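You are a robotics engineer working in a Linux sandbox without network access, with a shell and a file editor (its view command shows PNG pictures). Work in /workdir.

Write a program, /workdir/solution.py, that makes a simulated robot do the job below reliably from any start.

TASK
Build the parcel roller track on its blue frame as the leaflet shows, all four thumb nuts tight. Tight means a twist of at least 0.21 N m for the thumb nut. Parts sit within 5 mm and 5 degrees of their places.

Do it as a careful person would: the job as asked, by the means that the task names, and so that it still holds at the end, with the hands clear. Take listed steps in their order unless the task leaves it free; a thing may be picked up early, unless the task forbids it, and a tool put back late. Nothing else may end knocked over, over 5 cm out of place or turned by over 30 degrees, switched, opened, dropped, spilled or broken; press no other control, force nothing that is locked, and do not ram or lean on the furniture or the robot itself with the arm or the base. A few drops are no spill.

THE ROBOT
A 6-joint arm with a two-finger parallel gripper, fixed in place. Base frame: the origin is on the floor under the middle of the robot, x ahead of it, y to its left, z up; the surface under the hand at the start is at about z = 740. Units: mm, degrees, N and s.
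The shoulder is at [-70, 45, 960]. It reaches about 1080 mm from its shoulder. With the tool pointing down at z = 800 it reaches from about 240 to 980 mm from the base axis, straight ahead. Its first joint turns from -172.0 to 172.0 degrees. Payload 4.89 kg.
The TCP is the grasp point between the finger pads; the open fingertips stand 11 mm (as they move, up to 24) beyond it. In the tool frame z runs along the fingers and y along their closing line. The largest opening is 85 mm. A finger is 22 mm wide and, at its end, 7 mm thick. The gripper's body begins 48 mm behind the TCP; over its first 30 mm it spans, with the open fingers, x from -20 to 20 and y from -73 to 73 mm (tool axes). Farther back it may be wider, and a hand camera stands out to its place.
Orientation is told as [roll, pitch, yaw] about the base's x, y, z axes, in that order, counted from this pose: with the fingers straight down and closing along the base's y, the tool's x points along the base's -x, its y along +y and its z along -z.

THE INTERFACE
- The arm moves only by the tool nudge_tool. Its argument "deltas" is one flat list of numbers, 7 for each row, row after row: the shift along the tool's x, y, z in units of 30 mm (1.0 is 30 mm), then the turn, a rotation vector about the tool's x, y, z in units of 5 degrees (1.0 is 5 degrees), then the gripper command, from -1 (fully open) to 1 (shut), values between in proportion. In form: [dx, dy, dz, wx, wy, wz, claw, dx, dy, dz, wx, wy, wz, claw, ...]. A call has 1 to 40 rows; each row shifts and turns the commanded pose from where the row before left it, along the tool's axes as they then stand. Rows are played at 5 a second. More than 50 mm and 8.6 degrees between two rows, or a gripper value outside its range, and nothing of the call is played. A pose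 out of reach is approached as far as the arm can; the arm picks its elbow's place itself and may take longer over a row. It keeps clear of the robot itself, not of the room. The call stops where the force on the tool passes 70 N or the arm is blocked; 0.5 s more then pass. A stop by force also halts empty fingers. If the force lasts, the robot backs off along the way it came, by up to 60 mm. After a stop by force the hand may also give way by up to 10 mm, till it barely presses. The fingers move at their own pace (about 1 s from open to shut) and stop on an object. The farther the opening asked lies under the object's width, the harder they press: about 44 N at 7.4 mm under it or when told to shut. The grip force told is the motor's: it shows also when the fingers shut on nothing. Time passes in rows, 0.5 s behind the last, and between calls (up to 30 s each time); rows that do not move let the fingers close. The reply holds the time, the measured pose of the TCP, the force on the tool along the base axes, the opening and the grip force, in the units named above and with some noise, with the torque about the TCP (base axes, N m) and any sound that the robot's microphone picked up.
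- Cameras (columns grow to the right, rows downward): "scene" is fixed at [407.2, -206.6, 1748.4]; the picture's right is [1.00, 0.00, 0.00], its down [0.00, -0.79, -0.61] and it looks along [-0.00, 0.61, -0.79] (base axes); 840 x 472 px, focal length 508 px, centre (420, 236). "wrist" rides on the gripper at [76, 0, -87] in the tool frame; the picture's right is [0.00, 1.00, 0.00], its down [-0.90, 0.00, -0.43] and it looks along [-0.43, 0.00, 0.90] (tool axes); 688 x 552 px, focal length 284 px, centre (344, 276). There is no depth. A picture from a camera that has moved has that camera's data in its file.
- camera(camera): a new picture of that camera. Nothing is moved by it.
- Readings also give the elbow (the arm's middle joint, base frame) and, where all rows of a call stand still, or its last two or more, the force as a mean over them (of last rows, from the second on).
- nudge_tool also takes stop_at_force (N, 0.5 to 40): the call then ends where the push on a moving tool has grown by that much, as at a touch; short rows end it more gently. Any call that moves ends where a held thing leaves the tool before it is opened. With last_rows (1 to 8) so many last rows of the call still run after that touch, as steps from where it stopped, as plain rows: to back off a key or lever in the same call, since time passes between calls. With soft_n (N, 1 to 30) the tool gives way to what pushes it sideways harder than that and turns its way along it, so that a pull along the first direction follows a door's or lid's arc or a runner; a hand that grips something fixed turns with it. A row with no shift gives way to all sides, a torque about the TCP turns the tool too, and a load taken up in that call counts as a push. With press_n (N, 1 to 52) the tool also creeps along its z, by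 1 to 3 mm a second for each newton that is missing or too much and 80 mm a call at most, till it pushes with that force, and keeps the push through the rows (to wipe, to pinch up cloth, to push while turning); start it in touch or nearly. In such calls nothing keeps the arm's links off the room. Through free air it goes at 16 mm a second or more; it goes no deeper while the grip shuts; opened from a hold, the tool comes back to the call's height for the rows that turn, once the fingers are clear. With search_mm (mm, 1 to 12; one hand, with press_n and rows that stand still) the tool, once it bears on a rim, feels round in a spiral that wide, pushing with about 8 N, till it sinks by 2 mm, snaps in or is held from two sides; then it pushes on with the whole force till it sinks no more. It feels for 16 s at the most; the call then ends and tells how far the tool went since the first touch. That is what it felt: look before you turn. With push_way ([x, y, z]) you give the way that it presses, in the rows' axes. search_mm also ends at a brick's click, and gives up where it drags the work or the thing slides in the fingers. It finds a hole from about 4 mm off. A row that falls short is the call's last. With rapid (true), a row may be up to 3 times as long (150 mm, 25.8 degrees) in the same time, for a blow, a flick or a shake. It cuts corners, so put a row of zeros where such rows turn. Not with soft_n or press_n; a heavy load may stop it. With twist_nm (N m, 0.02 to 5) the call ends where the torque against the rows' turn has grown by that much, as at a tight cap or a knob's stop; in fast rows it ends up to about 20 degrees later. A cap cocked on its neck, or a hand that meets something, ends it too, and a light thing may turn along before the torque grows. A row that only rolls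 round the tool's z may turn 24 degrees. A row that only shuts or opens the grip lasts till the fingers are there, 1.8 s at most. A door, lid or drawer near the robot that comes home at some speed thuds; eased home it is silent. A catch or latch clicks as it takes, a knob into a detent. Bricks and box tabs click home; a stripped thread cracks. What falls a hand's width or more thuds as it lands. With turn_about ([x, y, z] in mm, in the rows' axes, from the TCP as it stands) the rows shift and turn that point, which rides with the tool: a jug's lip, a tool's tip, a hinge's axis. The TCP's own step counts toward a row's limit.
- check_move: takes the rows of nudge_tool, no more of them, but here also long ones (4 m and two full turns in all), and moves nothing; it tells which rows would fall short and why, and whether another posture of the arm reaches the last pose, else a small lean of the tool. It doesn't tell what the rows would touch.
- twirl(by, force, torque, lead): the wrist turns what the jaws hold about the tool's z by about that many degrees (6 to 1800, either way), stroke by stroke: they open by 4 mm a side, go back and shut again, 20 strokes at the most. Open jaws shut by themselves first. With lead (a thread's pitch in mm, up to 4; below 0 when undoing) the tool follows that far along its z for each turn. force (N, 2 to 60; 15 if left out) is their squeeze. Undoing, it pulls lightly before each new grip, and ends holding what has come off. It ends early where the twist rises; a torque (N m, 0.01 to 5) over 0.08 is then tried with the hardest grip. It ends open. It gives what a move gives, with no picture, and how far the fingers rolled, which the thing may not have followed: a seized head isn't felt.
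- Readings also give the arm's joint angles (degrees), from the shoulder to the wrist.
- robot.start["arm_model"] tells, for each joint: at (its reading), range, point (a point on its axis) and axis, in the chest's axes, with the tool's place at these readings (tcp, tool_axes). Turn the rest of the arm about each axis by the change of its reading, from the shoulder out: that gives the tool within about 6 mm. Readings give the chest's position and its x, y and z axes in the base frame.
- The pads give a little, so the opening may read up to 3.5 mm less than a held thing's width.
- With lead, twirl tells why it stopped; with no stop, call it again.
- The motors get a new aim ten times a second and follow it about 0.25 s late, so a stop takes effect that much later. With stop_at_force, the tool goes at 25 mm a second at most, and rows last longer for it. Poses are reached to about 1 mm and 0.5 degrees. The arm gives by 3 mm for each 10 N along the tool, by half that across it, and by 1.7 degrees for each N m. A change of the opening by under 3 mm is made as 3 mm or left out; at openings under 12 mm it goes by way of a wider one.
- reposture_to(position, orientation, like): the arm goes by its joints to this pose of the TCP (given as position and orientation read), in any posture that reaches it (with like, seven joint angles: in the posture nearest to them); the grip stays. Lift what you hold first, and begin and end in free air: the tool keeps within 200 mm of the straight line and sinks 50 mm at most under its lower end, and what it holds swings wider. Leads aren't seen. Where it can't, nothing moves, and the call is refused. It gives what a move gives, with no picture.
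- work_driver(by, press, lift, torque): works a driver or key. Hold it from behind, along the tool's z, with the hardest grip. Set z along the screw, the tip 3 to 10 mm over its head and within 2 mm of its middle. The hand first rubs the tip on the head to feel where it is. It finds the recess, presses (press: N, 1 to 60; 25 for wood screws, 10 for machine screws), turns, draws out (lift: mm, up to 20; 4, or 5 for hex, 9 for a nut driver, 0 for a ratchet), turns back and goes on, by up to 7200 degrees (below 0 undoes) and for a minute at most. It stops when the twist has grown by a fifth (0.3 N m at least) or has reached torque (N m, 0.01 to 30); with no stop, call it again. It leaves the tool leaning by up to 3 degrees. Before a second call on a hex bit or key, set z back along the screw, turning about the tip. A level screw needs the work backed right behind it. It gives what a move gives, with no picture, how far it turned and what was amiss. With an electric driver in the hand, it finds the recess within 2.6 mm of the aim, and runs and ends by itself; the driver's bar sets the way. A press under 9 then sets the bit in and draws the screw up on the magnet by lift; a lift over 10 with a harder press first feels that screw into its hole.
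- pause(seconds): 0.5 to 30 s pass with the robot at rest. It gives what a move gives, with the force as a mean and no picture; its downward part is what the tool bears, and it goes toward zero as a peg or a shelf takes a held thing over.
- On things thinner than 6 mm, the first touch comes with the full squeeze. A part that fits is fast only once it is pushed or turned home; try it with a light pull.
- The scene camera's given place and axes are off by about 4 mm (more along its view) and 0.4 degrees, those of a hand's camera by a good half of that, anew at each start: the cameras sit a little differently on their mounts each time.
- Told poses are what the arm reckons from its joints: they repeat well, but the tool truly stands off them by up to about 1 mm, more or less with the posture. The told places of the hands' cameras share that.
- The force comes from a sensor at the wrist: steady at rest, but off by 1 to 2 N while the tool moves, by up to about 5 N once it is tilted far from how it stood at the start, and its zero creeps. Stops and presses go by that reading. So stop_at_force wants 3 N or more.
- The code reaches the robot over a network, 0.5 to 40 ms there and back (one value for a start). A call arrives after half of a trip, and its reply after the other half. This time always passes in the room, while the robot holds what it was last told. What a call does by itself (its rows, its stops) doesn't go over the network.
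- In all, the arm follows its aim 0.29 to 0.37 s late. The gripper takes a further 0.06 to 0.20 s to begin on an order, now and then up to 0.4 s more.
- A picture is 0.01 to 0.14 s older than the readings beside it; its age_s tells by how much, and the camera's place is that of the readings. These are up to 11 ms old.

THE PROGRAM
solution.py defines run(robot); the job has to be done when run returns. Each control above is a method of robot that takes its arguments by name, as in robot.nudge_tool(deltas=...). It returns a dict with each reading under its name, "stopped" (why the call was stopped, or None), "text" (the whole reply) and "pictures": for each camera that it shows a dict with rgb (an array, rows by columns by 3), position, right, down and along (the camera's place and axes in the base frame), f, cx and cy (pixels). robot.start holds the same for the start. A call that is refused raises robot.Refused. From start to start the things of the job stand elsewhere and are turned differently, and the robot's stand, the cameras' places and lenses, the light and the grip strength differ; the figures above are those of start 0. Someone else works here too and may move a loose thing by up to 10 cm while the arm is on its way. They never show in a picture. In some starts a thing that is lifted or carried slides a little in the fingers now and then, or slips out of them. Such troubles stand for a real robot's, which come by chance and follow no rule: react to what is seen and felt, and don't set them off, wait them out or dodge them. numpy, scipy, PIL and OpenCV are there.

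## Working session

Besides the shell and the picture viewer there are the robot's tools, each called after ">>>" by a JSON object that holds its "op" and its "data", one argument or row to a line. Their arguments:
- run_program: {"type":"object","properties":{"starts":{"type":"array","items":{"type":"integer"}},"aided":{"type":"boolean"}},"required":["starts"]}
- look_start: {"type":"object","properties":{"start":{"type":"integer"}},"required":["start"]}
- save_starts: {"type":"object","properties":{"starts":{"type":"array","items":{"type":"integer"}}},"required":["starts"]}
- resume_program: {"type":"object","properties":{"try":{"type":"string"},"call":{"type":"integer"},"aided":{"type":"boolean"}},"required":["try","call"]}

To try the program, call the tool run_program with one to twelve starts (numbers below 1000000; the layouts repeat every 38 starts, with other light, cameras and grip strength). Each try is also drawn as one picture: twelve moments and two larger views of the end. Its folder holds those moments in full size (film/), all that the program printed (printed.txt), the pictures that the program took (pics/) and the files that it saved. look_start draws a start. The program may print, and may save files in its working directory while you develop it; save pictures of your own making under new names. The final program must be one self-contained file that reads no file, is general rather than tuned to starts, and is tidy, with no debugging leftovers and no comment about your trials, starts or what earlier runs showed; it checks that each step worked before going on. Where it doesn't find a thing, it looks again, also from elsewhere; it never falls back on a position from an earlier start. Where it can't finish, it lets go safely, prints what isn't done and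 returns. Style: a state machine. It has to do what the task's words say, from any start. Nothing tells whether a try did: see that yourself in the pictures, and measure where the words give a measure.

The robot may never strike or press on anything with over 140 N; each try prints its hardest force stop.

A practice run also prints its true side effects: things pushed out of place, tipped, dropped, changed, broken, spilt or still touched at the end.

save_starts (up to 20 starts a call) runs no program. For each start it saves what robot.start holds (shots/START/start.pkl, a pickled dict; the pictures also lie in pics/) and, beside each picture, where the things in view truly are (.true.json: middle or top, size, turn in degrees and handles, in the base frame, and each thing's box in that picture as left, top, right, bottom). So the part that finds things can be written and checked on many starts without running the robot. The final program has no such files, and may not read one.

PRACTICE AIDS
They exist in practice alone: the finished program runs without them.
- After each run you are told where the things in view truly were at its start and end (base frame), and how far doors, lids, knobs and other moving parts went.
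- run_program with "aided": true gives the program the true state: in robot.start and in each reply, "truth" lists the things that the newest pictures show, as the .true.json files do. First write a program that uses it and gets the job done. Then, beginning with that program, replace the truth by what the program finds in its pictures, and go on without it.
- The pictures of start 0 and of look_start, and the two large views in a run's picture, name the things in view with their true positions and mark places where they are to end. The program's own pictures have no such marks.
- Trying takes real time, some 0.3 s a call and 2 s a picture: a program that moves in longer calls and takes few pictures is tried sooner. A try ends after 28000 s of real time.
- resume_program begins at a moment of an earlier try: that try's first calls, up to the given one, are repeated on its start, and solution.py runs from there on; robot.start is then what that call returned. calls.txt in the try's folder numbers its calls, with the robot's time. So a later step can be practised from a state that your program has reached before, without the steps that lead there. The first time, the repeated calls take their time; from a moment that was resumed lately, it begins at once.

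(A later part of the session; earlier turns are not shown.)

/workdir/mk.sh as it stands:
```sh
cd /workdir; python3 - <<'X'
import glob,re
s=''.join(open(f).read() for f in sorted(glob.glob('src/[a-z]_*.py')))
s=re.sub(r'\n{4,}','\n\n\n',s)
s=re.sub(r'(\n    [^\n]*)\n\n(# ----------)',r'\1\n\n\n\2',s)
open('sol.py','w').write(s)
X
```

```bash
cd /workdir; cat mkdev.py; cat dev_extra.py; for s in 217 218 220 223; do echo == $s; grep -n '^#\|DROP\|:' runs/050_start$s/log.txt | tail -30 | cut -c1-170; done
```

```text
# usage: mkdev.py [run_dir call_number [state]]  -> solution.py with logging (and a restored state for resume_program)
import sys,glob,pickle,re,os
os.system('sh /workdir/mk.sh')
src=open('/workdir/sol.py').read(); res=None
states=sorted(set(re.findall(r'return self\.(\w+)\b(?!\()(?![.\[])',src)+re.findall(r'else self\.(\w+)\n',src)+['find_frame','recover','finish']))
job=src[src.index('class Job'):]
states=[s for s in states if f'def {s}(self):' in job]
if len(sys.argv)>2:
    L=pickle.load(open(glob.glob(f'/workdir/runs/{sys.argv[1]}*/states.pkl')[0],'rb'))
    n,name,s=[e for e in L if e[0]==int(sys.argv[2])][-1]
    res=(n,sys.argv[3] if len(sys.argv)>3 else name,pickle.dumps(s))
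extra=open('/workdir/dev_extra.py').read() if os.path.exists('/workdir/dev_extra.py') else ''
open('/workdir/solution.py','w').write(src+'\n'+extra+f'\n_STATES={states!r}\n_RESUME={res!r}\n'+open('/workdir/dev_tail.py').read())
print(states,res and res[:2])
_SIM_LIMIT = 2200; _P = {'brake roller':.3,'steel roller':.25,'guide bar':.5,'thumb nut':.35,'end stop':.8}
# ---- test harness: drops held parts at random; skips the long tightening
_MISHAPS = 99
_DROP = dict(p=globals().get('_P', {'brake roller': .5, 'steel roller': .4, 'guide bar': .7, 'thumb nut': .7, 'end stop': 1}), most=globals().get('_MOST', 1))
_play, _run0 = Arm.play, Job.run
def _jr(self):
    self.arm.job = self; self.rng = np.random.default_rng(int(abs(self.arm.pose[:3, 3]).sum() * 10 + self.arm.white.sum() * 100) + globals().get('_SEED', 0)); self.countdown = None; self.dropped = 0; self.stuck = 0
    _run0(self)
Job.run = _jr
_lift = Job.lift
def lift(self):
    nxt = _lift(self)
    self.countdown = int(self.rng.integers(1, 12)) if self.dropped < _DROP['most'] and self.rng.random() < _DROP['p'][self.part.shape.name] else None
    return nxt
Job.lift = lift
def _pl(self, poses, **o):
    j = getattr(self, 'job', None)
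    if j and j.in_hand is not None and j.countdown is not None and not o:
        if j.countdown < len(poses):
            k, j.countdown = j.countdown, None; j.dropped += 1
            chunk, deltas = poses[:min(k + 3, 40)], []
            opened = float(1 - 2 * (min(85, width(j.part.shape, j.in_hand) + 30)) / 85)
            for i, (a, b) in enumerate(zip([self.aim, *chunk], chunk)): deltas += [*gap(a, b) / (30, 30, 30, 5, 5, 5), self.claw if i < k else opened]
            deltas += [0] * 6 + [opened] + [0] * 6 + [opened]
            self.reading = self.robot.nudge_tool(deltas=[float(v) for v in deltas[:280]]); self.aim = self.pose; self.claw = opened
            return 'DROP: the held thing left the tool'
        j.countdown -= len(poses)
    return _play(self, poses, **o)
Arm.play = _pl
_si, _ck, _rc = Job.set_in, Job.check, Job.recover
def set_in(self): self.countdown = None; return _si(self)
def check(self):
    self.stuck = 0; self.dropped = 9 * (self.part.shape is STOP)
    if self.part.shape is NUT and not globals().get('_TIGHTEN'):
        self.back_off(); self.bench.loose.remove(self.part); self.bench.fitted.append(self.seat); return self.choose
    return _ck(self)
def recover(self):
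    self.countdown = None; self.stuck += 1
    return self.finish if self.stuck > 3 else _rc(self)
Job.set_in, Job.check, Job.recover = set_in, check, recover
if not globals().get('_TIGHTEN'):
    def tighten(self): self.arm.grip(41); return self.check
    Job.tighten = tighten
== 217
134:      #219 nudge_tool {'stop_at_force': 20} rows=8 z=833.0 F=[0.3, -0.1, -1.6] T=[-0.01, 0.05, 0.01] w=27.8 
141:      #227 nudge_tool {'stop_at_force': 6} rows=7 z=791.2 F=[0.7, -0.4, 1.2] T=[-0.16, -0.16, 0.04] w=27.8 
150:      #236 nudge_tool {'stop_at_force': 8} rows=10 z=777.6 F=[0.3, 0.1, 0.7] T=[-0.03, 0.04, 0.01] w=37.7 
153:      #239 nudge_tool {'stop_at_force': 20} rows=8 z=812.9 F=[-0.1, -0.2, -1.2] T=[0.03, -0.01, -0.01] w=27.4 
160:      #247 nudge_tool {'stop_at_force': 6} rows=7 z=789.8 F=[0.4, 0.0, 1.2] T=[-0.07, 0.02, 0.02] w=27.4 
169:      #256 nudge_tool {'stop_at_force': 8} rows=10 z=778.1 F=[-0.1, -0.6, 0.8] T=[0.1, 0.0, 0.02] w=38.5 
172:      #259 nudge_tool {'stop_at_force': 20} rows=8 z=812.6 F=[-0.3, 0.0, -1.7] T=[-0.01, -0.03, -0.01] w=27.8 
179:      #267 nudge_tool {'stop_at_force': 6} rows=7 z=790.6 F=[0.6, -0.5, 0.8] T=[0.03, 0.06, 0.01] w=27.8 stopped in row 7: touch
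188:      #276 nudge_tool {'stop_at_force': 8} rows=10 z=771.3 F=[-1.2, -1.5, 0.2] T=[0.19, -0.17, 0.04] w=38.5 
191:      #279 nudge_tool {'stop_at_force': 20} rows=8 z=806.3 F=[-1.0, -1.8, -2.4] T=[0.23, -0.16, 0.05] w=27.8 
195:carry: the arm stopped on its way: DROP: the held thing left the tool
205:      #311 nudge_tool {'stop_at_force': 8} rows=10 z=770.0 F=[0.3, -0.2, 0.4] T=[0.01, 0.06, 0.01] w=38.5 
208:      #314 nudge_tool {'stop_at_force': 20} rows=8 z=804.5 F=[0.2, -0.2, -1.5] T=[0.01, 0.03, 0.0] w=27.8 
215:      #322 nudge_tool {'stop_at_force': 6} rows=7 z=790.9 F=[0.3, -0.1, 2.2] T=[0.13, 0.15, -0.01] w=27.8 
224:      #331 nudge_tool {'stop_at_force': 8} rows=10 z=771.9 F=[0.0, 0.2, 0.8] T=[-0.03, 0.0, 0.01] w=31.4 
227:      #334 nudge_tool {'stop_at_force': 20} rows=8 z=806.7 F=[0.3, -0.1, -1.3] T=[0.02, 0.06, -0.01] w=20.0 
231:carry: the arm stopped on its way: DROP: the held thing left the tool
241:      #366 nudge_tool {'stop_at_force': 8} rows=10 z=778.8 F=[0.0, 0.4, 0.9] T=[-0.06, 0.0, 0.02] w=31.4 
244:      #369 nudge_tool {'stop_at_force': 20} rows=8 z=814.7 F=[0.0, 0.2, -1.2] T=[0.02, 0.05, -0.01] w=20.0 
247:park: there is no free place for the guide bar
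249:      #371 nudge_tool {'stop_at_force': 5} rows=7 z=779.2 F=[-0.2, 0.1, -0.4] T=[0.03, 0.02, 0.02] w=20.0 
257:      #401 nudge_tool {'stop_at_force': 8} rows=10 z=778.0 F=[-0.2, -0.1, 0.6] T=[0.01, -0.03, 0.01] w=32.6 
260:      #404 nudge_tool {'stop_at_force': 20} rows=8 z=813.3 F=[0.0, 0.2, -1.3] T=[0.04, 0.06, -0.01] w=20.0 
263:park: there is no free place for the guide bar
265:      #406 nudge_tool {'stop_at_force': 5} rows=7 z=778.5 F=[-0.1, -0.4, -0.1] T=[0.11, 0.04, 0.01] w=20.0 
273:      #436 nudge_tool {'stop_at_force': 8} rows=10 z=778.0 F=[-0.2, 0.0, 0.5] T=[-0.01, -0.03, 0.0] w=31.4 
276:      #439 nudge_tool {'stop_at_force': 20} rows=8 z=813.1 F=[-0.2, 0.4, -1.0] T=[0.0, 0.03, -0.02] w=20.0 
279:park: there is no free place for the guide bar
282:Not fitted: guide bar, guide bar, thumb nut, thumb nut, thumb nut, thumb nut, end stop
283:      #441 nudge_tool {'stop_at_force': 5} rows=7 z=778.9 F=[0.1, 0.3, -0.3] T=[0.0, 0.08, 0.02] w=20.0 
== 218
86:      #131 nudge_tool {'stop_at_force': 20} rows=8 z=814.0 F=[0.4, -0.3, -2.2] T=[0.02, 0.07, -0.02] w=27.5 
93:      #139 nudge_tool {'stop_at_force': 6} rows=7 z=790.5 F=[0.0, -0.4, 3.0] T=[-0.13, 0.17, 0.0] w=27.5 
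102:      #148 nudge_tool {'stop_at_force': 8} rows=10 z=778.7 F=[0.4, -0.1, 0.0] T=[-0.01, 0.06, 0.01] w=38.0 
105:      #151 nudge_tool {'stop_at_force': 20} rows=8 z=813.8 F=[0.1, -0.6, -2.3] T=[0.07, 0.03, -0.01] w=27.5 
112:      #159 nudge_tool {'stop_at_force': 6} rows=7 z=790.6 F=[-0.8, -1.3, 3.8] T=[-0.1, 0.15, 0.01] w=27.5 
121:      #168 nudge_tool {'stop_at_force': 8} rows=10 z=778.3 F=[-0.5, -0.3, -0.1] T=[0.02, -0.05, 0.02] w=38.0 
124:      #171 nudge_tool {'stop_at_force': 20} rows=8 z=814.0 F=[0.1, -0.4, -2.2] T=[0.04, 0.04, 0.0] w=27.5 
128:carry: the arm stopped on its way: DROP: the held thing left the tool
138:      #203 nudge_tool {'stop_at_force': 8} rows=10 z=786.2 F=[0.0, 0.0, 0.0] T=[-0.01, 0.01, 0.0] w=38.5 
141:      #206 nudge_tool {'stop_at_force': 20} rows=8 z=821.3 F=[-0.1, -0.2, -2.5] T=[0.03, 0.0, -0.01] w=27.2 
148:      #214 nudge_tool {'stop_at_force': 6} rows=7 z=789.7 F=[0.4, -0.2, 2.1] T=[-0.02, 0.12, 0.07] w=27.2 
157:      #223 nudge_tool {'stop_at_force': 8} rows=10 z=772.4 F=[-0.4, -0.8, 0.0] T=[0.1, 0.0, 0.04] w=37.5 
160:      #226 nudge_tool {'stop_at_force': 20} rows=8 z=807.7 F=[-0.5, -0.6, -2.1] T=[0.07, -0.07, 0.02] w=27.5 
167:      #234 nudge_tool {'stop_at_force': 6} rows=7 z=789.7 F=[0.5, -0.2, 0.6] T=[0.22, -0.07, 0.03] w=27.5 
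176:      #243 nudge_tool {'stop_at_force': 8} rows=10 z=771.1 F=[0.1, -0.5, 0.0] T=[0.07, 0.03, 0.0] w=30.8 
179:      #246 nudge_tool {'stop_at_force': 20} rows=8 z=805.5 F=[-0.1, 0.0, -1.5] T=[-0.02, 0.04, -0.02] w=20.0 
183:carry: the arm stopped on its way: DROP: the held thing left the tool
193:      #278 nudge_tool {'stop_at_force': 8} rows=10 z=827.1 F=[-0.2, -0.4, 0.4] T=[0.05, -0.01, 0.0] w=31.5 
196:      #281 nudge_tool {'stop_at_force': 20} rows=8 z=862.0 F=[-0.1, -0.5, -1.5] T=[0.06, 0.0, -0.01] w=20.0 
199:park: there is no free place for the guide bar
201:      #283 nudge_tool {'stop_at_force': 5} rows=17 z=827.1 F=[0.1, -0.6, 0.6] T=[0.05, -0.03, 0.01] w=20.0 stopped in row 10: touch
209:      #313 nudge_tool {'stop_at_force': 8} rows=10 z=827.1 F=[0.2, 0.0, 0.4] T=[-0.01, 0.04, 0.01] w=31.5 
212:      #316 nudge_tool {'stop_at_force': 20} rows=8 z=862.7 F=[0.0, -0.4, -1.3] T=[0.03, 0.03, 0.0] w=20.0 
215:park: there is no free place for the guide bar
217:      #318 nudge_tool {'stop_at_force': 5} rows=17 z=827.2 F=[0.1, -0.3, 0.7] T=[0.05, -0.06, 0.01] w=20.0 stopped in row 10: touch
225:      #348 nudge_tool {'stop_at_force': 8} rows=10 z=827.4 F=[0.0, -0.1, 0.6] T=[-0.01, 0.01, 0.01] w=31.5 
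228:      #351 nudge_tool {'stop_at_force': 20} rows=8 z=862.0 F=[0.0, -0.2, -1.7] T=[0.02, 0.02, 0.0] w=20.0 
231:park: there is no free place for the guide bar
234:Not fitted: guide bar, guide bar, thumb nut, thumb nut, thumb nut, thumb nut, end stop
235:      #353 nudge_tool {'stop_at_force': 5} rows=17 z=827.0 F=[0.1, -0.2, 0.9] T=[0.02, -0.07, 0.01] w=20.0 stopped in row 10: touch
== 220
112:      #180 nudge_tool {'stop_at_force': 20} rows=8 z=813.2 F=[-0.1, -0.1, -2.2] T=[0.02, -0.02, -0.03] w=27.5 
116:carry: the arm stopped on its way: DROP: the held thing left the tool
126:      #212 nudge_tool {'stop_at_force': 8} rows=10 z=784.7 F=[-0.3, -0.5, 0.2] T=[0.07, -0.07, -0.01] w=38.4 
129:      #215 nudge_tool {'stop_at_force': 20} rows=8 z=819.4 F=[-0.5, -0.4, -1.9] T=[0.06, -0.08, -0.02] w=27.5 
136:      #223 nudge_tool {'stop_at_force': 6} rows=7 z=790.3 F=[-0.2, 0.4, 2.4] T=[0.07, -0.16, -0.01] w=27.5 
145:      #232 nudge_tool {'stop_at_force': 8} rows=10 z=777.9 F=[-0.2, -0.4, 0.1] T=[0.05, -0.05, 0.01] w=37.6 
148:      #235 nudge_tool {'stop_at_force': 20} rows=8 z=812.9 F=[0.0, -0.2, -1.8] T=[0.01, -0.02, -0.04] w=27.5 
155:      #243 nudge_tool {'stop_at_force': 6} rows=7 z=790.1 F=[0.5, 0.2, 1.1] T=[0.05, -0.1, 0.0] w=27.5 
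164:      #252 nudge_tool {'stop_at_force': 8} rows=10 z=778.9 F=[0.1, -0.1, 0.2] T=[0.0, -0.01, 0.0] w=38.0 
167:      #255 nudge_tool {'stop_at_force': 20} rows=8 z=813.7 F=[0.1, -0.1, -1.7] T=[0.03, -0.01, -0.03] w=27.9 
174:      #263 nudge_tool {'stop_at_force': 6} rows=7 z=791.2 F=[0.6, 0.5, 1.1] T=[-0.04, -0.01, 0.01] w=27.9 
183:      #272 nudge_tool {'stop_at_force': 8} rows=10 z=779.3 F=[-0.2, -0.2, 0.1] T=[0.02, -0.05, 0.02] w=38.0 
186:      #275 nudge_tool {'stop_at_force': 20} rows=8 z=813.8 F=[-0.7, -0.4, -2.3] T=[0.05, -0.12, -0.01] w=27.5 
193:      #283 nudge_tool {'stop_at_force': 6} rows=7 z=791.3 F=[0.3, 0.3, 0.4] T=[-0.07, 0.05, 0.0] w=27.5 stopped in row 7: touch
202:      #292 nudge_tool {'stop_at_force': 8} rows=10 z=771.4 F=[-0.4, -0.6, -0.1] T=[0.08, -0.07, 0.01] w=33.6 
205:      #295 nudge_tool {'stop_at_force': 20} rows=8 z=806.2 F=[-0.2, 0.0, -1.8] T=[-0.02, -0.03, -0.03] w=19.9 
209:carry: the arm stopped on its way: DROP: the held thing left the tool
220:      #341 nudge_tool {'stop_at_force': 8} rows=9 z=815.3 F=[0.7, 0.2, 0.1] T=[-0.01, 0.05, -0.01] w=31.9 
223:      #344 nudge_tool {'stop_at_force': 20} rows=8 z=849.6 F=[0.2, 0.2, -1.5] T=[-0.01, 0.01, -0.02] w=19.9 
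226:park: there is no free place for the guide bar
228:      #346 nudge_tool {'stop_at_force': 5} rows=8 z=815.2 F=[-0.3, 0.1, 0.5] T=[-0.03, 0.05, 0.02] w=19.9 
236:      #390 nudge_tool {'stop_at_force': 8} rows=9 z=815.5 F=[0.4, 0.5, 0.0] T=[-0.03, 0.04, 0.02] w=31.5 
239:      #393 nudge_tool {'stop_at_force': 20} rows=8 z=849.9 F=[0.3, 0.3, -1.6] T=[-0.04, 0.02, -0.02] w=19.9 
242:park: there is no free place for the guide bar
244:      #395 nudge_tool {'stop_at_force': 5} rows=8 z=815.5 F=[0.5, 0.4, 1.4] T=[-0.05, 0.04, 0.0] w=19.9 
252:      #439 nudge_tool {'stop_at_force': 8} rows=9 z=815.8 F=[0.1, 0.4, 0.1] T=[-0.01, -0.01, 0.03] w=31.5 
255:      #442 nudge_tool {'stop_at_force': 20} rows=8 z=849.7 F=[0.4, 0.4, -1.5] T=[-0.04, 0.03, 0.0] w=19.9 
258:park: there is no free place for the guide bar
261:Not fitted: guide bar, guide bar, thumb nut, thumb nut, thumb nut, thumb nut, end stop
262:      #444 nudge_tool {'stop_at_force': 5} rows=7 z=815.8 F=[0.6, 0.5, -0.3] T=[-0.03, 0.03, 0.01] w=19.9 
== 223
339:      #505 nudge_tool {'stop_at_force': 8} rows=10 z=768.6 F=[-1.0, 0.5, 1.0] T=[-0.06, -0.17, 0.03] w=39.7 
342:      #508 nudge_tool {'stop_at_force': 20} rows=8 z=803.7 F=[-0.9, 0.5, -0.7] T=[-0.08, -0.15, 0.02] w=26.7 
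349:      #516 nudge_tool {'stop_at_force': 6} rows=6 z=841.3 F=[-0.8, 0.9, 0.6] T=[-0.15, -0.12, 0.02] w=26.7 stopped in row 5: touch
352:      #517 nudge_tool {'press_n': 5, 'twist_nm': 0.1} rows=16 z=840.9 F=[-4.9, 1.6, 5.6] T=[-0.15, -0.05, 0.06] w=26.7 
353:      #518 nudge_tool {'stop_at_force': 10} rows=5 z=840.9 F=[-3.5, 1.5, -0.5] T=[-0.14, -0.1, 0.05] w=26.7 stopped in row 5: touch
362:      #527 nudge_tool {'stop_at_force': 8} rows=10 z=768.1 F=[-0.7, 0.6, -0.1] T=[-0.07, -0.14, 0.01] w=38.0 
365:      #530 nudge_tool {'stop_at_force': 20} rows=8 z=803.9 F=[-1.1, 0.5, -0.7] T=[-0.07, -0.17, 0.03] w=26.7 
372:      #538 nudge_tool {'stop_at_force': 6} rows=6 z=840.4 F=[-1.4, 1.2, 0.7] T=[-0.21, -0.18, 0.02] w=26.7 stopped in row 5: touch
375:      #539 nudge_tool {'press_n': 5, 'twist_nm': 0.1} rows=16 z=839.9 F=[-7.0, 1.5, 3.3] T=[0.01, -0.11, 0.05] w=26.7 
376:      #540 nudge_tool {'stop_at_force': 10} rows=5 z=839.9 F=[-4.4, 1.4, 0.6] T=[-0.04, -0.16, 0.06] w=26.7 stopped in row 5: touch
385:      #549 nudge_tool {'stop_at_force': 8} rows=10 z=770.0 F=[-0.6, 0.9, 2.3] T=[-0.3, -0.09, 0.01] w=38.0 
388:      #552 nudge_tool {'stop_at_force': 20} rows=8 z=805.3 F=[-0.2, 1.0, 0.9] T=[-0.22, -0.02, 0.03] w=26.7 
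391:      #556 nudge_tool {'stop_at_force': 4} rows=7 z=764.5 F=[-3.2, -0.4, -0.6] T=[0.01, -0.35, 0.35] w=26.7 
393:      #559 nudge_tool {} rows=4 z=795.6 F=[-6.1, 0.4, 1.7] T=[0.15, -0.48, 0.53] w=31.9 stops so far: 1, the hardest at 80 N | stopped in row 4: the force on the tool
394:park: the arm stopped on its way: stopped in row 4: the force on the tool passed its limit at 80 N (the readings are from after the stop); the commanded pose is now t
402:      #588 nudge_tool {'stop_at_force': 8} rows=10 z=768.7 F=[-0.7, 0.5, 0.6] T=[-0.06, -0.1, 0.05] w=38.9 stops so far: 1, the hardest at 80 N
405:      #591 nudge_tool {'stop_at_force': 20} rows=8 z=803.4 F=[-1.4, 0.9, -0.1] T=[-0.12, -0.22, 0.03] w=26.7 stops so far: 1, the hardest at 80 N
409:carry: the arm stopped on its way: DROP: the held thing left the tool
419:      #623 nudge_tool {'stop_at_force': 8} rows=10 z=768.2 F=[-2.4, 0.5, 1.3] T=[-0.09, -0.2, -0.01] w=38.9 stops so far: 1, the hardest at 80 N
422:      #626 nudge_tool {'stop_at_force': 20} rows=8 z=803.6 F=[-1.9, 0.1, 0.4] T=[0.0, -0.19, 0.02] w=26.7 stops so far: 1, the hardest at 80 N
425:      #628 nudge_tool {} rows=15 z=879.5 F=[-1.8, 0.6, 0.8] T=[-0.1, -0.23, 0.03] w=0.0 heard: thud | stops so far: 1, the hardest at 80 N | stopped in row 6: the hel
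426:park: the arm stopped on its way: stopped in row 6: the held thing left the tool; the commanded pose is now the measured one
436:      #657 nudge_tool {'stop_at_force': 8} rows=10 z=767.5 F=[-1.5, 1.1, 0.8] T=[-0.16, -0.21, 0.03] w=39.1 stops so far: 1, the hardest at 80 N
439:      #660 nudge_tool {'stop_at_force': 20} rows=8 z=803.1 F=[-1.4, 0.6, -1.0] T=[-0.12, -0.21, 0.01] w=26.7 stops so far: 1, the hardest at 80 N
446:      #668 nudge_tool {'stop_at_force': 6} rows=6 z=840.2 F=[-1.2, 0.3, 1.5] T=[-0.12, -0.2, 0.03] w=26.7 stops so far: 1, the hardest at 80 N | stopped in row 5: tou
449:      #669 nudge_tool {'press_n': 5, 'twist_nm': 0.1} rows=16 z=839.7 F=[-3.9, 1.0, 3.4] T=[-0.07, -0.15, 0.08] w=26.7 stops so far: 1, the hardest at 80 N
450:      #670 nudge_tool {'stop_at_force': 10} rows=5 z=839.7 F=[-6.1, 1.6, -0.1] T=[-0.06, -0.08, 0.07] w=26.7 stops so far: 1, the hardest at 80 N | stopped in row 5: 
459:      #679 nudge_tool {'stop_at_force': 8} rows=10 z=826.7 F=[-1.2, 1.3, 0.1] T=[-0.19, -0.18, 0.03] w=29.9 stops so far: 1, the hardest at 80 N
462:      #682 nudge_tool {'stop_at_force': 20} rows=8 z=861.6 F=[-1.1, 0.9, -1.0] T=[-0.12, -0.17, 0.02] w=8.1 stops so far: 1, the hardest at 80 N
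469:      #690 nudge_tool {'stop_at_force': 6} rows=11 z=830.7 F=[-1.0, 0.5, 0.7] T=[-0.11, -0.14, 0.04] w=8.1 stops so far: 1, the hardest at 80 N | stopped in row 11: t
```

```bash
cd /workdir; python3 mkdev.py 050_start217 370; cat dev_tail.py
```

```text
['approach', 'calibrate', 'carry', 'check', 'choose', 'drag', 'find_frame', 'finish', 'lift', 'park', 'recover', 'set_in', 'start_thread', 'survey', 'take', 'tighten'] (370, 'recover')


# ---- development logging
import pickle, time, traceback
np.set_printoptions(suppress=True, precision=2, linewidth=200)
_LOG = []
class _Robot:
    def __init__(s, r): s.r = r; s.start = r.start; s.Refused = r.Refused; s.n = 0; s.t = 0; s.truth = None; s.pics = 0
    def __getattr__(s, name):
        def call(**k):
            if s.t > globals().get('_SIM_LIMIT', 3000): raise TimeoutError('sim time')
            rep = getattr(s.r, name)(**k); s.n += 1
            s.t = rep.get('time_s', s.t)
            if rep.get('truth'): s.truth = rep['truth']
            opts = {a: b for a, b in k.items() if a != 'deltas'}
            if name == 'camera': s.pics += 1
            elif opts or rep.get('stopped') or name != 'nudge_tool':
                extra = [l for l in rep['text'].split('\n') if l.split(':')[0] not in ('time_s', 'position', 'orientation', 'ft_force', 'wrist_torque', 'grip_width', 'gripper_force', 'joint angles', 'elbow', 'chest position', 'chest axes', "joints allow a turn about the tool's z of")]
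                print(f'      #{s.n} {name} {opts} rows={len(k.get("deltas", ())) // 7} z={rep["position"][2]} F={rep["ft_force"]} T={rep["wrist_torque"]} w={rep["grip_width"]}', ' | '.join(extra).replace('the force on the tool changed by as much as was asked; the commanded pose now lies on the row\'s line, as far along as the tool got', 'touch')[:500])
            return rep
        return call
def _wrap(name):
    f = getattr(Job, name)
    def g(self):
        r = self.robot
        print(f'[{r.t:.0f}s #{r.n} pic{r.pics} cpu{time.process_time():.0f}] {name}', self.part.shape.name if self.part else '', apply(inv(self.bench.frame), self.part.place).round() if self.part and self.bench else '')
        _LOG.append((r.n, name, _snapshot(self)))
        return f(self)
    g.__name__ = name; setattr(Job, name, g)
_SH = {s.name: s for s in (FRAME, BOLTS, WALLS, BRAKE, STEEL, BAR, NUT, STOP, STOP_STAND, CRADLE, LEAFLET)}
def _snapshot(j):
    b, a = j.bench, j.arm
    if not b: return None
    T = lambda ts: [(t.shape.name, t.pose.copy()) for t in ts]
    return dict(frame=b.frame, props=T(b.props), loose=T(b.loose), fitted=[b.seats.index(s) for s in b.fitted], fallen=[s.name for s in b.fallen], flags=[t.fallen for t in b.loose], doubt=j.in_doubt,
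                part=b.loose.index(j.part) if j.part in b.loose else None, seat=(b.seats + b.stopovers).index(j.seat) if j.seat else None, in_hand=None if j.in_hand is None else j.in_hand.copy(),
                grasp=None if j.grasp is None else dict(vars(j.grasp)), hold=j.hold, arm=dict(bias=a.bias.copy(), white=a.white, mount=a.mount, claw=a.claw, aim=a.aim.copy()))
def _restore(j, s):
    b = j.bench = Bench(s['frame']); T = lambda ts: [Thing(_SH[n], p) for n, p in ts]
    b.props, b.loose, b.fitted = T(s['props']), T(s['loose']), [b.seats[i] for i in s['fitted']]
    b.fallen = {_SH[n] for n in s.get('fallen', ())}; j.in_doubt = s.get('doubt', False)
    for t, f in zip(b.loose, s.get('flags', ())): t.fallen = f
    j.part = None if s['part'] is None else b.loose[s['part']]; j.seat = None if s['seat'] is None else (b.seats + b.stopovers)[s['seat']]
    j.in_hand = s['in_hand']; j.hold = s.get('hold'); j.grasp = s['grasp'] and Grasp(**{'spin': np.eye(4), 'width': 0, **s['grasp']}); vars(j.arm).update(s['arm'])
for _n in _STATES: _wrap(_n)
_mih = Job.measure_in_hand
def _m(self):
    before = self.in_hand.copy(); v = _mih(self)
    if v is None:
        print(f'      pic{self.robot.pics} in hand NOT SEEN'); return v
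    f = fit(self.part.shape, self.part.pose, [v], (1e-3,) * 6, (2,))
    print(f'      pic{self.robot.pics} in hand', v is not None, gap(before, self.in_hand), f'agree {f.agreement:.2f}/{f.marks} w={self.arm.opening} F={self.arm.reading["ft_force"]}')
    return v
Job.measure_in_hand = _m
_fol = Bench.follow
def _f(self, part, view):
    before = part.pose.copy(); ok = _fol(self, part, view)
    f = fit(part.shape, part.pose, [view], (1e-3,) * 6, (2,), self.things(part))
    print('      follow', part.shape.name, ok, gap(before, part.pose), f'agree {f.agreement:.2f}/{f.marks}')
    return ok
Bench.follow = _f
_feel = Arm.feel
def _fe(self, goal, force, pace=5.0):
    e = gap(self.aim, self.pose); r = _feel(self, goal, force, pace)
    print(f'      feel touch={r} left={self.pose[2, 3] - goal[2, 3]:.1f} before', e, 'after', gap(goal, self.pose)); return r
Arm.feel = _fe
def _spy(f):
    def g(*a, **k):
        r = f(*a, **k); who = __import__('sys')._getframe(1).f_code.co_name
        if who == 'in_seat' and r.agreement > .25 or who == 'review' and r.agreement < .7: print('     ', who, a[0].name if isinstance(a[0], Shape) else a[0].shape.name, gap(a[1] if isinstance(a[0], Shape) else a[0].pose, r.pose), f'agree {r.agreement:.2f} {r.share:.2f}/{r.marks}')
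        return r
    return g
settle, confirm = _spy(settle), _spy(confirm)
MOST_MISHAPS = globals().get('_MISHAPS', 7)
_ff = find_fallen
def find_fallen(shape, views, others, most):
    got = _ff(shape, views, others, most); F = inv(others[0].pose)
    for t in got: print('      fallen', shape.name, (F @ t.pose)[:3, 3].round(), round(heading(F @ t.pose)), 'up', t.pose[2, :3], 'agree %.2f' % confirm(t, views, others, (.01,) * 6).agreement)
    return got
def run(robot):
    import contextlib, io
    out = io.StringIO()
    with contextlib.redirect_stdout(out): _run(robot)
    text = out.getvalue(); open('log.txt', 'w').write(text); lines = text.split('\n')
    print('\n'.join([l[:110].replace('the arm stopped on its way: ', '') for l in lines if l and l[0] not in ' [' and 'DROP' not in l][-_TAIL:]))
_TAIL = 12
def _run(robot):
    r = _Robot(robot); t = time.time()
    try:
        if _RESUME:
            r.start = dict(r.start); r.start['pictures'] = robot.camera(camera='wrist')['pictures']
            j = Job(r); _restore(j, pickle.loads(_RESUME[2])); r.n = _RESUME[0] + 1
            j.find_frame = getattr(j, _RESUME[1])
        else:
            j = Job(r)
        j.run()
    except Exception:
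        traceback.print_exc(file=__import__('sys').stdout)
    pickle.dump(_LOG, open('states.pkl', 'wb'))
    print('\n' * 0 + f'END sim {r.t:.0f}s real {time.time() - t:.0f}s cpu {time.process_time():.0f} calls {r.n} pics {r.pics}')
```

>>> {"op": "resume_program", "data": {
  "try": "050_start217",
  "call": 370,
  "aided": true
}}

```text
start 217: the program ran to its end; ended at 1167 s after 317 calls; force stops 0; side effects: none; picture: runs/051_start217/film.png
truly, at the start (base frame, mm): steel roller middle [920.0, -212.0, 763.0], turned -45.0 degrees; steel roller middle [751.0, -43.0, 763.0], turned -45.0 degrees; steel roller middle [1033.0, -310.0, 754.0], turned -66.0 degrees; brake roller middle [886.0, -178.0, 763.0], turned -45.0 degrees; steel roller middle [784.0, -77.0, 763.0], turned -45.0 degrees; steel roller middle [852.0, -144.0, 763.0], turned -45.0 degrees; brake roller middle [717.0, -9.0, 763.0], turned -45.0 degrees; guide bar middle [432.0, -491.0, 750.0], turned -43.0 degrees; guide bar middle [414.0, -574.0, 750.0], turned -42.0 degrees; end stop middle [318.0, -599.0, 790.0], turned -114.0 degrees; thumb nut middle [630.0, -406.0, 749.0], turned 44.0 degrees; thumb nut middle [182.0, -607.0, 749.0], turned 175.0 degrees; thumb nut middle [587.0, -345.0, 749.0], turned 56.0 degrees; thumb nut middle [384.0, -710.0, 749.0], turned 85.0 degrees
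truly, at the end (base frame, mm): steel roller middle [579.0, -397.0, 775.0], turned -135.0 degrees; steel roller middle [709.0, -267.0, 775.0], turned -135.0 degrees; steel roller middle [547.0, -430.0, 775.0], turned 45.0 degrees; brake roller middle [514.0, -462.0, 775.0], turned -135.0 degrees; steel roller middle [677.0, -299.0, 775.0], turned -135.0 degrees; steel roller middle [644.0, -332.0, 775.0], turned -135.0 degrees; brake roller middle [612.0, -364.0, 775.0], turned -135.0 degrees; guide bar middle [674.0, -427.0, 795.0], turned 45.0 degrees; guide bar middle [549.0, -302.0, 795.0], turned 45.0 degrees; end stop middle [487.0, -487.0, 794.0], turned -135.0 degrees; thumb nut middle [468.0, -383.0, 821.0], turned -52.0 degrees; thumb nut middle [631.0, -221.0, 821.0], turned -142.0 degrees; thumb nut middle [755.0, -345.0, 821.0], turned -7.0 degrees; thumb nut middle [592.0, -508.0, 821.0], turned 37.0 degrees; leaflet middle [828.0, -605.0, 873.0], turned -144.0 degrees; roller cradle middle [818.0, -110.0, 754.0], turned -45.0 degrees
park: stopped in row 7: the arm was blocked (forearm on something outside); the co
The track is built and its four thumb nuts are tight.
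END sim 1167s real 462s cpu 78 calls 687 pics 103
```

```bash
cd /workdir; head -60 runs/051_start217/log.txt | cut -c1-260; cat src/b_models.py
```

```text
[0s #371 pic0 cpu1] recover guide bar [196. -39.  10.]
      #372 nudge_tool {'stop_at_force': 5} rows=7 z=779.7 F=[0.0, -0.2, -0.5] T=[0.07, 0.06, 0.01] w=20.0 
      feel touch=False left=0.5 before [ 0.03  0.28 -0.93 -0.09  0.09  0.09] after [ 0.03  0.42 -0.53  0.21 -0.21  0.09]
[639s #374 pic0 cpu1] survey guide bar [196. -39.  10.]
[670s #396 pic11 cpu2] choose guide bar [196. -39.  10.]
[670s #396 pic11 cpu3] approach guide bar [196. -39.  10.]
      follow guide bar True [-0.63 -0.    0.15 -0.    0.01 -0.  ] agree 0.99/191
      follow guide bar True [-0.03 -0.    0.08  0.   -0.02  0.  ] agree 1.00/135
[678s #400 pic13 cpu4] take guide bar [196. -40.  10.]
      #402 nudge_tool {'stop_at_force': 8} rows=10 z=778.5 F=[-0.1, 0.2, 0.7] T=[-0.04, -0.02, 0.0] w=32.6 
      feel touch=False left=0.4 before [ 0.38  0.32 -0.19  0.04  0.02 -0.1 ] after [-0.52 -0.16 -0.38  0.05  0.13 -0.13]
[684s #404 pic13 cpu4] lift guide bar [196. -40.  10.]
      #405 nudge_tool {'stop_at_force': 20} rows=8 z=812.9 F=[-0.2, 0.2, -1.4] T=[0.04, 0.04, -0.01] w=20.0 
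      feel touch=False left=-0.3 before [-0.42 -0.13 -0.56  0.04  0.02 -0.1 ] after [ 0.43  0.01  0.34  0.04  0.22 -0.1 ]
[687s #406 pic13 cpu4] park guide bar [196. -40.  10.]
park: the arm stopped on its way: DROP: the held thing left the tool
[692s #407 pic13 cpu5] recover guide bar [196. -40.  10.]
[693s #408 pic13 cpu5] survey guide bar [196. -40.  10.]
      review guide bar [ 0.  0. -0. -0.  0. -0.] agree 0.00 0.00/513
      fallen guide bar [318.  50.  26.] -114 up [0.09 0.98 0.19] agree 0.98
[724s #430 pic24 cpu24] choose guide bar [196. -40.  10.]
[724s #430 pic24 cpu24] approach guide bar [318.  50.  26.]
      follow guide bar True [ 0.12 -0.6  -0.19  0.03  0.03 -0.04] agree 1.00/236
      follow guide bar True [-0.    0.3  -0.03  0.   -0.01 -0.02] agree 0.50/166
[745s #434 pic26 cpu25] take guide bar [318.  50.  25.]
      #436 nudge_tool {'stop_at_force': 8} rows=10 z=791.7 F=[-0.6, 0.0, 0.8] T=[-0.01, -0.09, -0.03] w=31.4 
      feel touch=False left=-0.9 before [ 0.27  0.11  0.11  0.03  0.16 -0.04] after [-0.06 -0.83  0.78  0.04  0.2  -0.05]
[752s #438 pic26 cpu25] lift guide bar [318.  50.  25.]
      #439 nudge_tool {'stop_at_force': 20} rows=8 z=827.4 F=[-0.9, -0.4, -1.2] T=[0.06, -0.15, -0.05] w=20.0 
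      feel touch=False left=-0.0 before [ 0.08 -0.69  0.53  0.03  0.16 -0.04] after [ 0.38 -0.38  0.    0.03  0.16 -0.04]
[755s #440 pic26 cpu25] park guide bar [318.  50.  25.]
      #443 nudge_tool {'stop_at_force': 4} rows=7 z=798.2 F=[2.4, 0.8, -1.1] T=[-0.12, 0.25, -0.03] w=20.0 the forearm leant on something, up to 77 N | hardest press of base, trunk or arm so far: 77 N | stops so far: 1 | stopped in row 7: the arm was blocked (
park: the arm stopped on its way: stopped in row 7: the arm was blocked (forearm on something outside); the commanded pose is now the measured one
[764s #443 pic26 cpu25] recover guide bar [318.  50.  25.]
      #444 nudge_tool {'stop_at_force': 5} rows=5 z=787.3 F=[2.5, 1.2, -0.6] T=[-0.11, 0.24, -0.01] w=20.0 the forearm leant on something, up to 58 N | hardest press of base, trunk or arm so far: 77 N | stops so far: 1
      feel touch=False left=12.7 before [ 0. -0.  0. -0.  0. -0.] after [ -2.75 -10.4   -7.24   0.3   -0.63   0.65]
[768s #446 pic26 cpu25] survey guide bar [318.  50.  25.]
      review guide bar [ 0.    0.    0.14  0.    0.14 -0.  ] agree 0.00 0.00/739
      fallen guide bar [488. 129.  10.] -90 up [0. 0. 1.] agree 0.98
[800s #468 pic37 cpu42] choose guide bar [318.  50.  25.]
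[800s #468 pic37 cpu42] approach guide bar [488. 129.  10.]
      follow guide bar True [ 0.14  0.21 -0.03 -0.   -0.    0.  ] agree 1.00/312
      follow guide bar True [ 0.08 -0.16 -0.   -0.    0.    0.  ] agree 1.00/218
[821s #472 pic39 cpu42] take guide bar [488. 129.  10.]
      #474 nudge_tool {'stop_at_force': 8} rows=10 z=771.7 F=[0.1, -0.1, 0.8] T=[0.01, 0.02, 0.02] w=32.6 hardest press of base, trunk or arm so far: 77 N | stops so far: 1
      feel touch=False left=0.7 before [ 0.25 -0.13 -0.6  -0.1  -0.11 -0.02] after [ 0.45 -0.17 -0.7  -0.22 -0.14 -0.03]
[827s #476 pic39 cpu42] lift guide bar [488. 129.  10.]
      #477 nudge_tool {'stop_at_force': 20} rows=8 z=807.1 F=[0.1, 0.2, -1.0] T=[-0.02, 0.02, -0.01] w=20.0 hardest press of base, trunk or arm so far: 77 N | stops so far: 1
      feel touch=False left=0.9 before [ 0.36 -0.13 -0.64 -0.1  -0.11 -0.02] after [-0.35 -0.41 -0.94 -0.2  -0.11 -0.02]
      pic40 in hand True [-0.26 -0.09 -0.18  0.   -0.13  0.01] agree 0.96/116 w=20.0 F=[0.0, 0.0, -1.1]
[830s #479 pic40 cpu42] carry guide bar [489. 129.  45.]
[836s #480 pic40 cpu42] set_in guide bar [489. 129.  45.]
      pic41 in hand True [-0.04  0.02 -0.01 -0.   -0.01 -0.01] agree 0.96/116 w=20.0 F=[-0.2, 0.1, -0.5]
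      pic42 in hand True [ 0.   -0.01 -0.    0.    0.01 -0.01] agree 0.96/116 w=20.0 F=[0.1, 0.1, -0.4]
      #485 nudge_tool {'stop_at_force': 6} rows=13 z=816.7 F=[0.2, 0.1, 3.4] T=[0.06, -0.01, 0.05] w=20.0 hardest press of base, trunk or arm so far: 77 N | stops so far: 1
      feel touch=False left=0.8 before [-0.6  -0.02  0.25  0.05  0.26 -0.24] after [-0.03 -0.16 -0.85  0.05 -0.04 -0.24]
[843s #486 pic42 cpu43] check guide bar [-0. 88. 95.]
      in_seat guide bar [-0.25  0.23 -0.03 -0.    0.05  0.26] agree 0.69 1.00/205
[844s #488 pic43 cpu43] choose guide bar [-0. 88. 95.]
[844s #488 pic43 cpu43] approach guide bar [288.   9.  10.]

# ------------------------------------------------------------------------------------ the kit
# The frame's axes start on the bench under its middle; x runs toward the end stop's pocket.
# A part's axes start at its middle; the fingers close along its y and come down its z.

BENCH_Z = 740.0
SLOT_X = 46.0 * np.arange(-3, 4)
BRAKE_SLOTS = (3, 6)
RAIL_Y, RAIL_TOP, AXLE_Z = 88.0, 45.0, 35.0
STUD_X, STUD_TOP = 115.0, 78.0
STUDS = [(x, y) for y in (RAIL_Y, -RAIL_Y) for x in (-STUD_X, STUD_X)]
TUBE_END, CAP_END, CAP_RADIUS = 68.0, 75.0, 12.5
POCKET_X, POCKET_TOP, POCKET_FLOOR = 174.5, 38.0, 12.0


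@dataclass(eq=False)
class Shape:
    """Solids of one colour, the fittings on them, and bores (x, radius, z of the two mouths)."""
    name: str
    colour: str
    solids: list
    fittings: tuple = ()
    bores: tuple = ()

    @cached_property
    def bodies(self):
        return [*self.solids, *self.fittings]

    @cached_property
    def hull(self):
        return Solid(np.vstack([solid.corners for solid in self.bodies]))

    @cached_property
    def half(self):
        return abs(self.hull.corners).max(0)

    @cached_property
    def skin(self):
        return np.vstack([solid.skin for solid in self.bodies])


@dataclass(eq=False)
class Thing:
    shape: Shape
    pose: np.ndarray
    fallen: bool = False

    @property
    def place(self):
        return self.pose[:3, 3]

    @property
    def skin(self):
        return apply(self.pose, self.shape.skin)

    def distance(self, points):
        local = apply(inv(self.pose), points)
        return min(solid.distance(local).min() for solid in self.shape.bodies)

    def hides(self, eye, points):
        eye, points = apply(inv(self.pose), eye), apply(inv(self.pose), points)
        hidden = self.shape.hull.hides(eye, points)
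        if hidden.any():
            hidden = np.any([solid.hides(eye, points) for solid in self.shape.bodies], axis=0)
        return hidden


def frame_shape():
    solids = [box((-185, -164), (-78, 78), (0, 20)), box((164, 185), (-78, 78), (0, POCKET_TOP))]
    for side in (-1, 1):
        solids.append(box((-185, 185), (78 * side, 98 * side), (0, 31)))
        for a, b in zip([-185, *(SLOT_X + 4.5)], [*(SLOT_X - 4.5), 185]):
            tooth = [(a, 20), (b, 20), (b, 40.5), (a, 40.5),
                     (a + 2.7 * (a > -185), RAIL_TOP), (b - 2.7 * (b < 185), RAIL_TOP)]
            solids.append(prism(tooth, 1, 78 * side, 98 * side))
    return Shape("frame", "blue", solids)


def bolts_shape():
    studs = [prism(circle(4.2, 8) + stud, 2, RAIL_TOP, STUD_TOP) for stud in STUDS]
    lugs = [box((x - 12, x + 12), (y - 12, y + 12), (0, 8)) for x in (-150, 150) for y in (-110, 110)]
    return Shape("studs and lugs", "grey", studs + lugs)


def roller_shape(name, colour):
    return Shape(name, colour, [prism(circle(14, 32), 0, -TUBE_END, TUBE_END)],
                 [prism(circle(13.5, 16), 0, -CAP_END, CAP_END), prism(circle(4, 8), 0, -95, 95)])


def stop_shape():
    top = [corner + (38 * np.sign(corner[0]), 30.5) for corner in circle(12.1, 20, 9)[:10]]
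    foot = [(-50, -37), (-45, -42.5), (45, -42.5), (50, -37)]
    return Shape("end stop", "green", [prism(top + foot, 1, -4, 4)])


FRAME = frame_shape()
BOLTS = bolts_shape()
BRAKE = roller_shape("brake roller", "orange")
STEEL = roller_shape("steel roller", "grey")
ROLLERS = (BRAKE, STEEL)
BAR = Shape("guide bar", "yellow", [box((-160, 160), (-10, 10), (-10, 10))],
            bores=[(-STUD_X, 4.8, 10), (STUD_X, 4.8, 10)])
NUT = Shape("thumb nut", "red", [prism(circle(14.6, 8, 22.5), 2, -4.5, 9), prism(circle(9.5, 16), 2, -9, -4)],
            bores=[(0, 4.25, 9)])
STOP = stop_shape()
PARTS = {BRAKE: 2, STEEL: 5, BAR: 2, NUT: 4, STOP: 1}
STOP_STAND = Shape("slotted block", "brown",
                   [box((-60, 60), (-30, 30), (0, 8)), box((-60, 60), (-11, 11), (0, 30))])
CRADLE = Shape("cradle", "brown", [box((-162, 162), (-98, 98), (0, 6)),
                                   box((-162, 162), (78, 98), (0, 28)),
                                   box((-162, 162), (-98, -78), (0, 28))])
LEAFLET = Shape("leaflet", "lit", [prism([(0, 2), (132, 265), (135, 263), (3, 0)], 0, -210, 210)],
                [prism([(0, 0), (134, 265), (193, 0)], 0, -210, 210)])

BENCH_X, BENCH_FRONT, BENCH_BACK = 570.0, -220.0, 480.0
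WALLS = Shape("walls", "grey", [box((-BENCH_X - 300, -BENCH_X), (-900, 900), (-100, 1000)),
                                box((-900, 900), (BENCH_BACK, BENCH_BACK + 300), (-100, 1000))])

# The leaflet's steps: each part with its seat on the frame.
SEATS = [
    *[(BRAKE, shift(SLOT_X[slot], 0, AXLE_Z) @ turn(z=90)) for slot in BRAKE_SLOTS],
    *[(STEEL, shift(x, 0, AXLE_Z) @ turn(z=90)) for slot, x in enumerate(SLOT_X) if slot not in BRAKE_SLOTS],
    *[(BAR, shift(0, y, RAIL_TOP + 10)) for y in (RAIL_Y, -RAIL_Y)],
    *[(NUT, shift(x, y, RAIL_TOP + 29)) for x, y in STUDS],
    (STOP, shift(POCKET_X, 0, POCKET_FLOOR + 42.5) @ turn(z=90)),
]
# An end stop that lay flat is first stood on end in its pocket, where it can be gripped anew.
STOPOVERS = [shift(POCKET_X, 0, POCKET_FLOOR + 50) @ turn(z=90) @ turn(y=pitch) for pitch in (90, -90)]

# ------------------------------------------------------------------------------------ the hand

WIDE_OPEN = 85
HAND_DOWN = np.diag([-1.0, 1.0, -1.0, 1.0])


def fingertip(opening):
    """How far the fingertips, which swing on links, stand beyond the TCP."""
    return np.sqrt(57.5 ** 2 - (opening / 2 - 5.7) ** 2) - 33.0


@lru_cache(maxsize=None)
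def finger_solids(opening):
    """Both fingers with their links in the tool's axes."""
    a, tip = opening / 2, fingertip(opening)
    pieces = [(11, [(a, tip), (a + 7.5, tip), (a, tip - 38), (a + 7.5, tip - 38)]),
              (8, [(a + 7, tip - 7), (a + 12, tip - 22), (a + 13, tip - 38), (a + 7, tip - 38)]),
              (14, [(a + 1, tip - 38), (a + 14, tip - 38), (a + 14, tip - 52), (a + 1, tip - 52)]),
              (20, [(a + 1, tip - 48), (a + 14, tip - 48), (21, -78), (6, -78)]),
              (14, [(a + 12, tip - 44), (a + 32, tip - 44), (73, -66), (73, -78), (45, -78)])]
    return [prism([(side * y, z) for y, z in section], 0, -half, half)
            for half, section in pieces for side in (-1, 1)]


PALM = [box((-20, 20), (-40, 40), (-80, -48)), prism(circle(46, 12), 2, -200, -62),
        box((35, 102), (-22, 22), (-140, -72))]



def hand(x, y, z, yaw, pitch=0.0):
    """A tool pose with the fingers down; a pitch above zero tips them toward the camera's side."""
    return shift(x, y, z) @ turn(z=yaw) @ HAND_DOWN @ turn(y=pitch)
```

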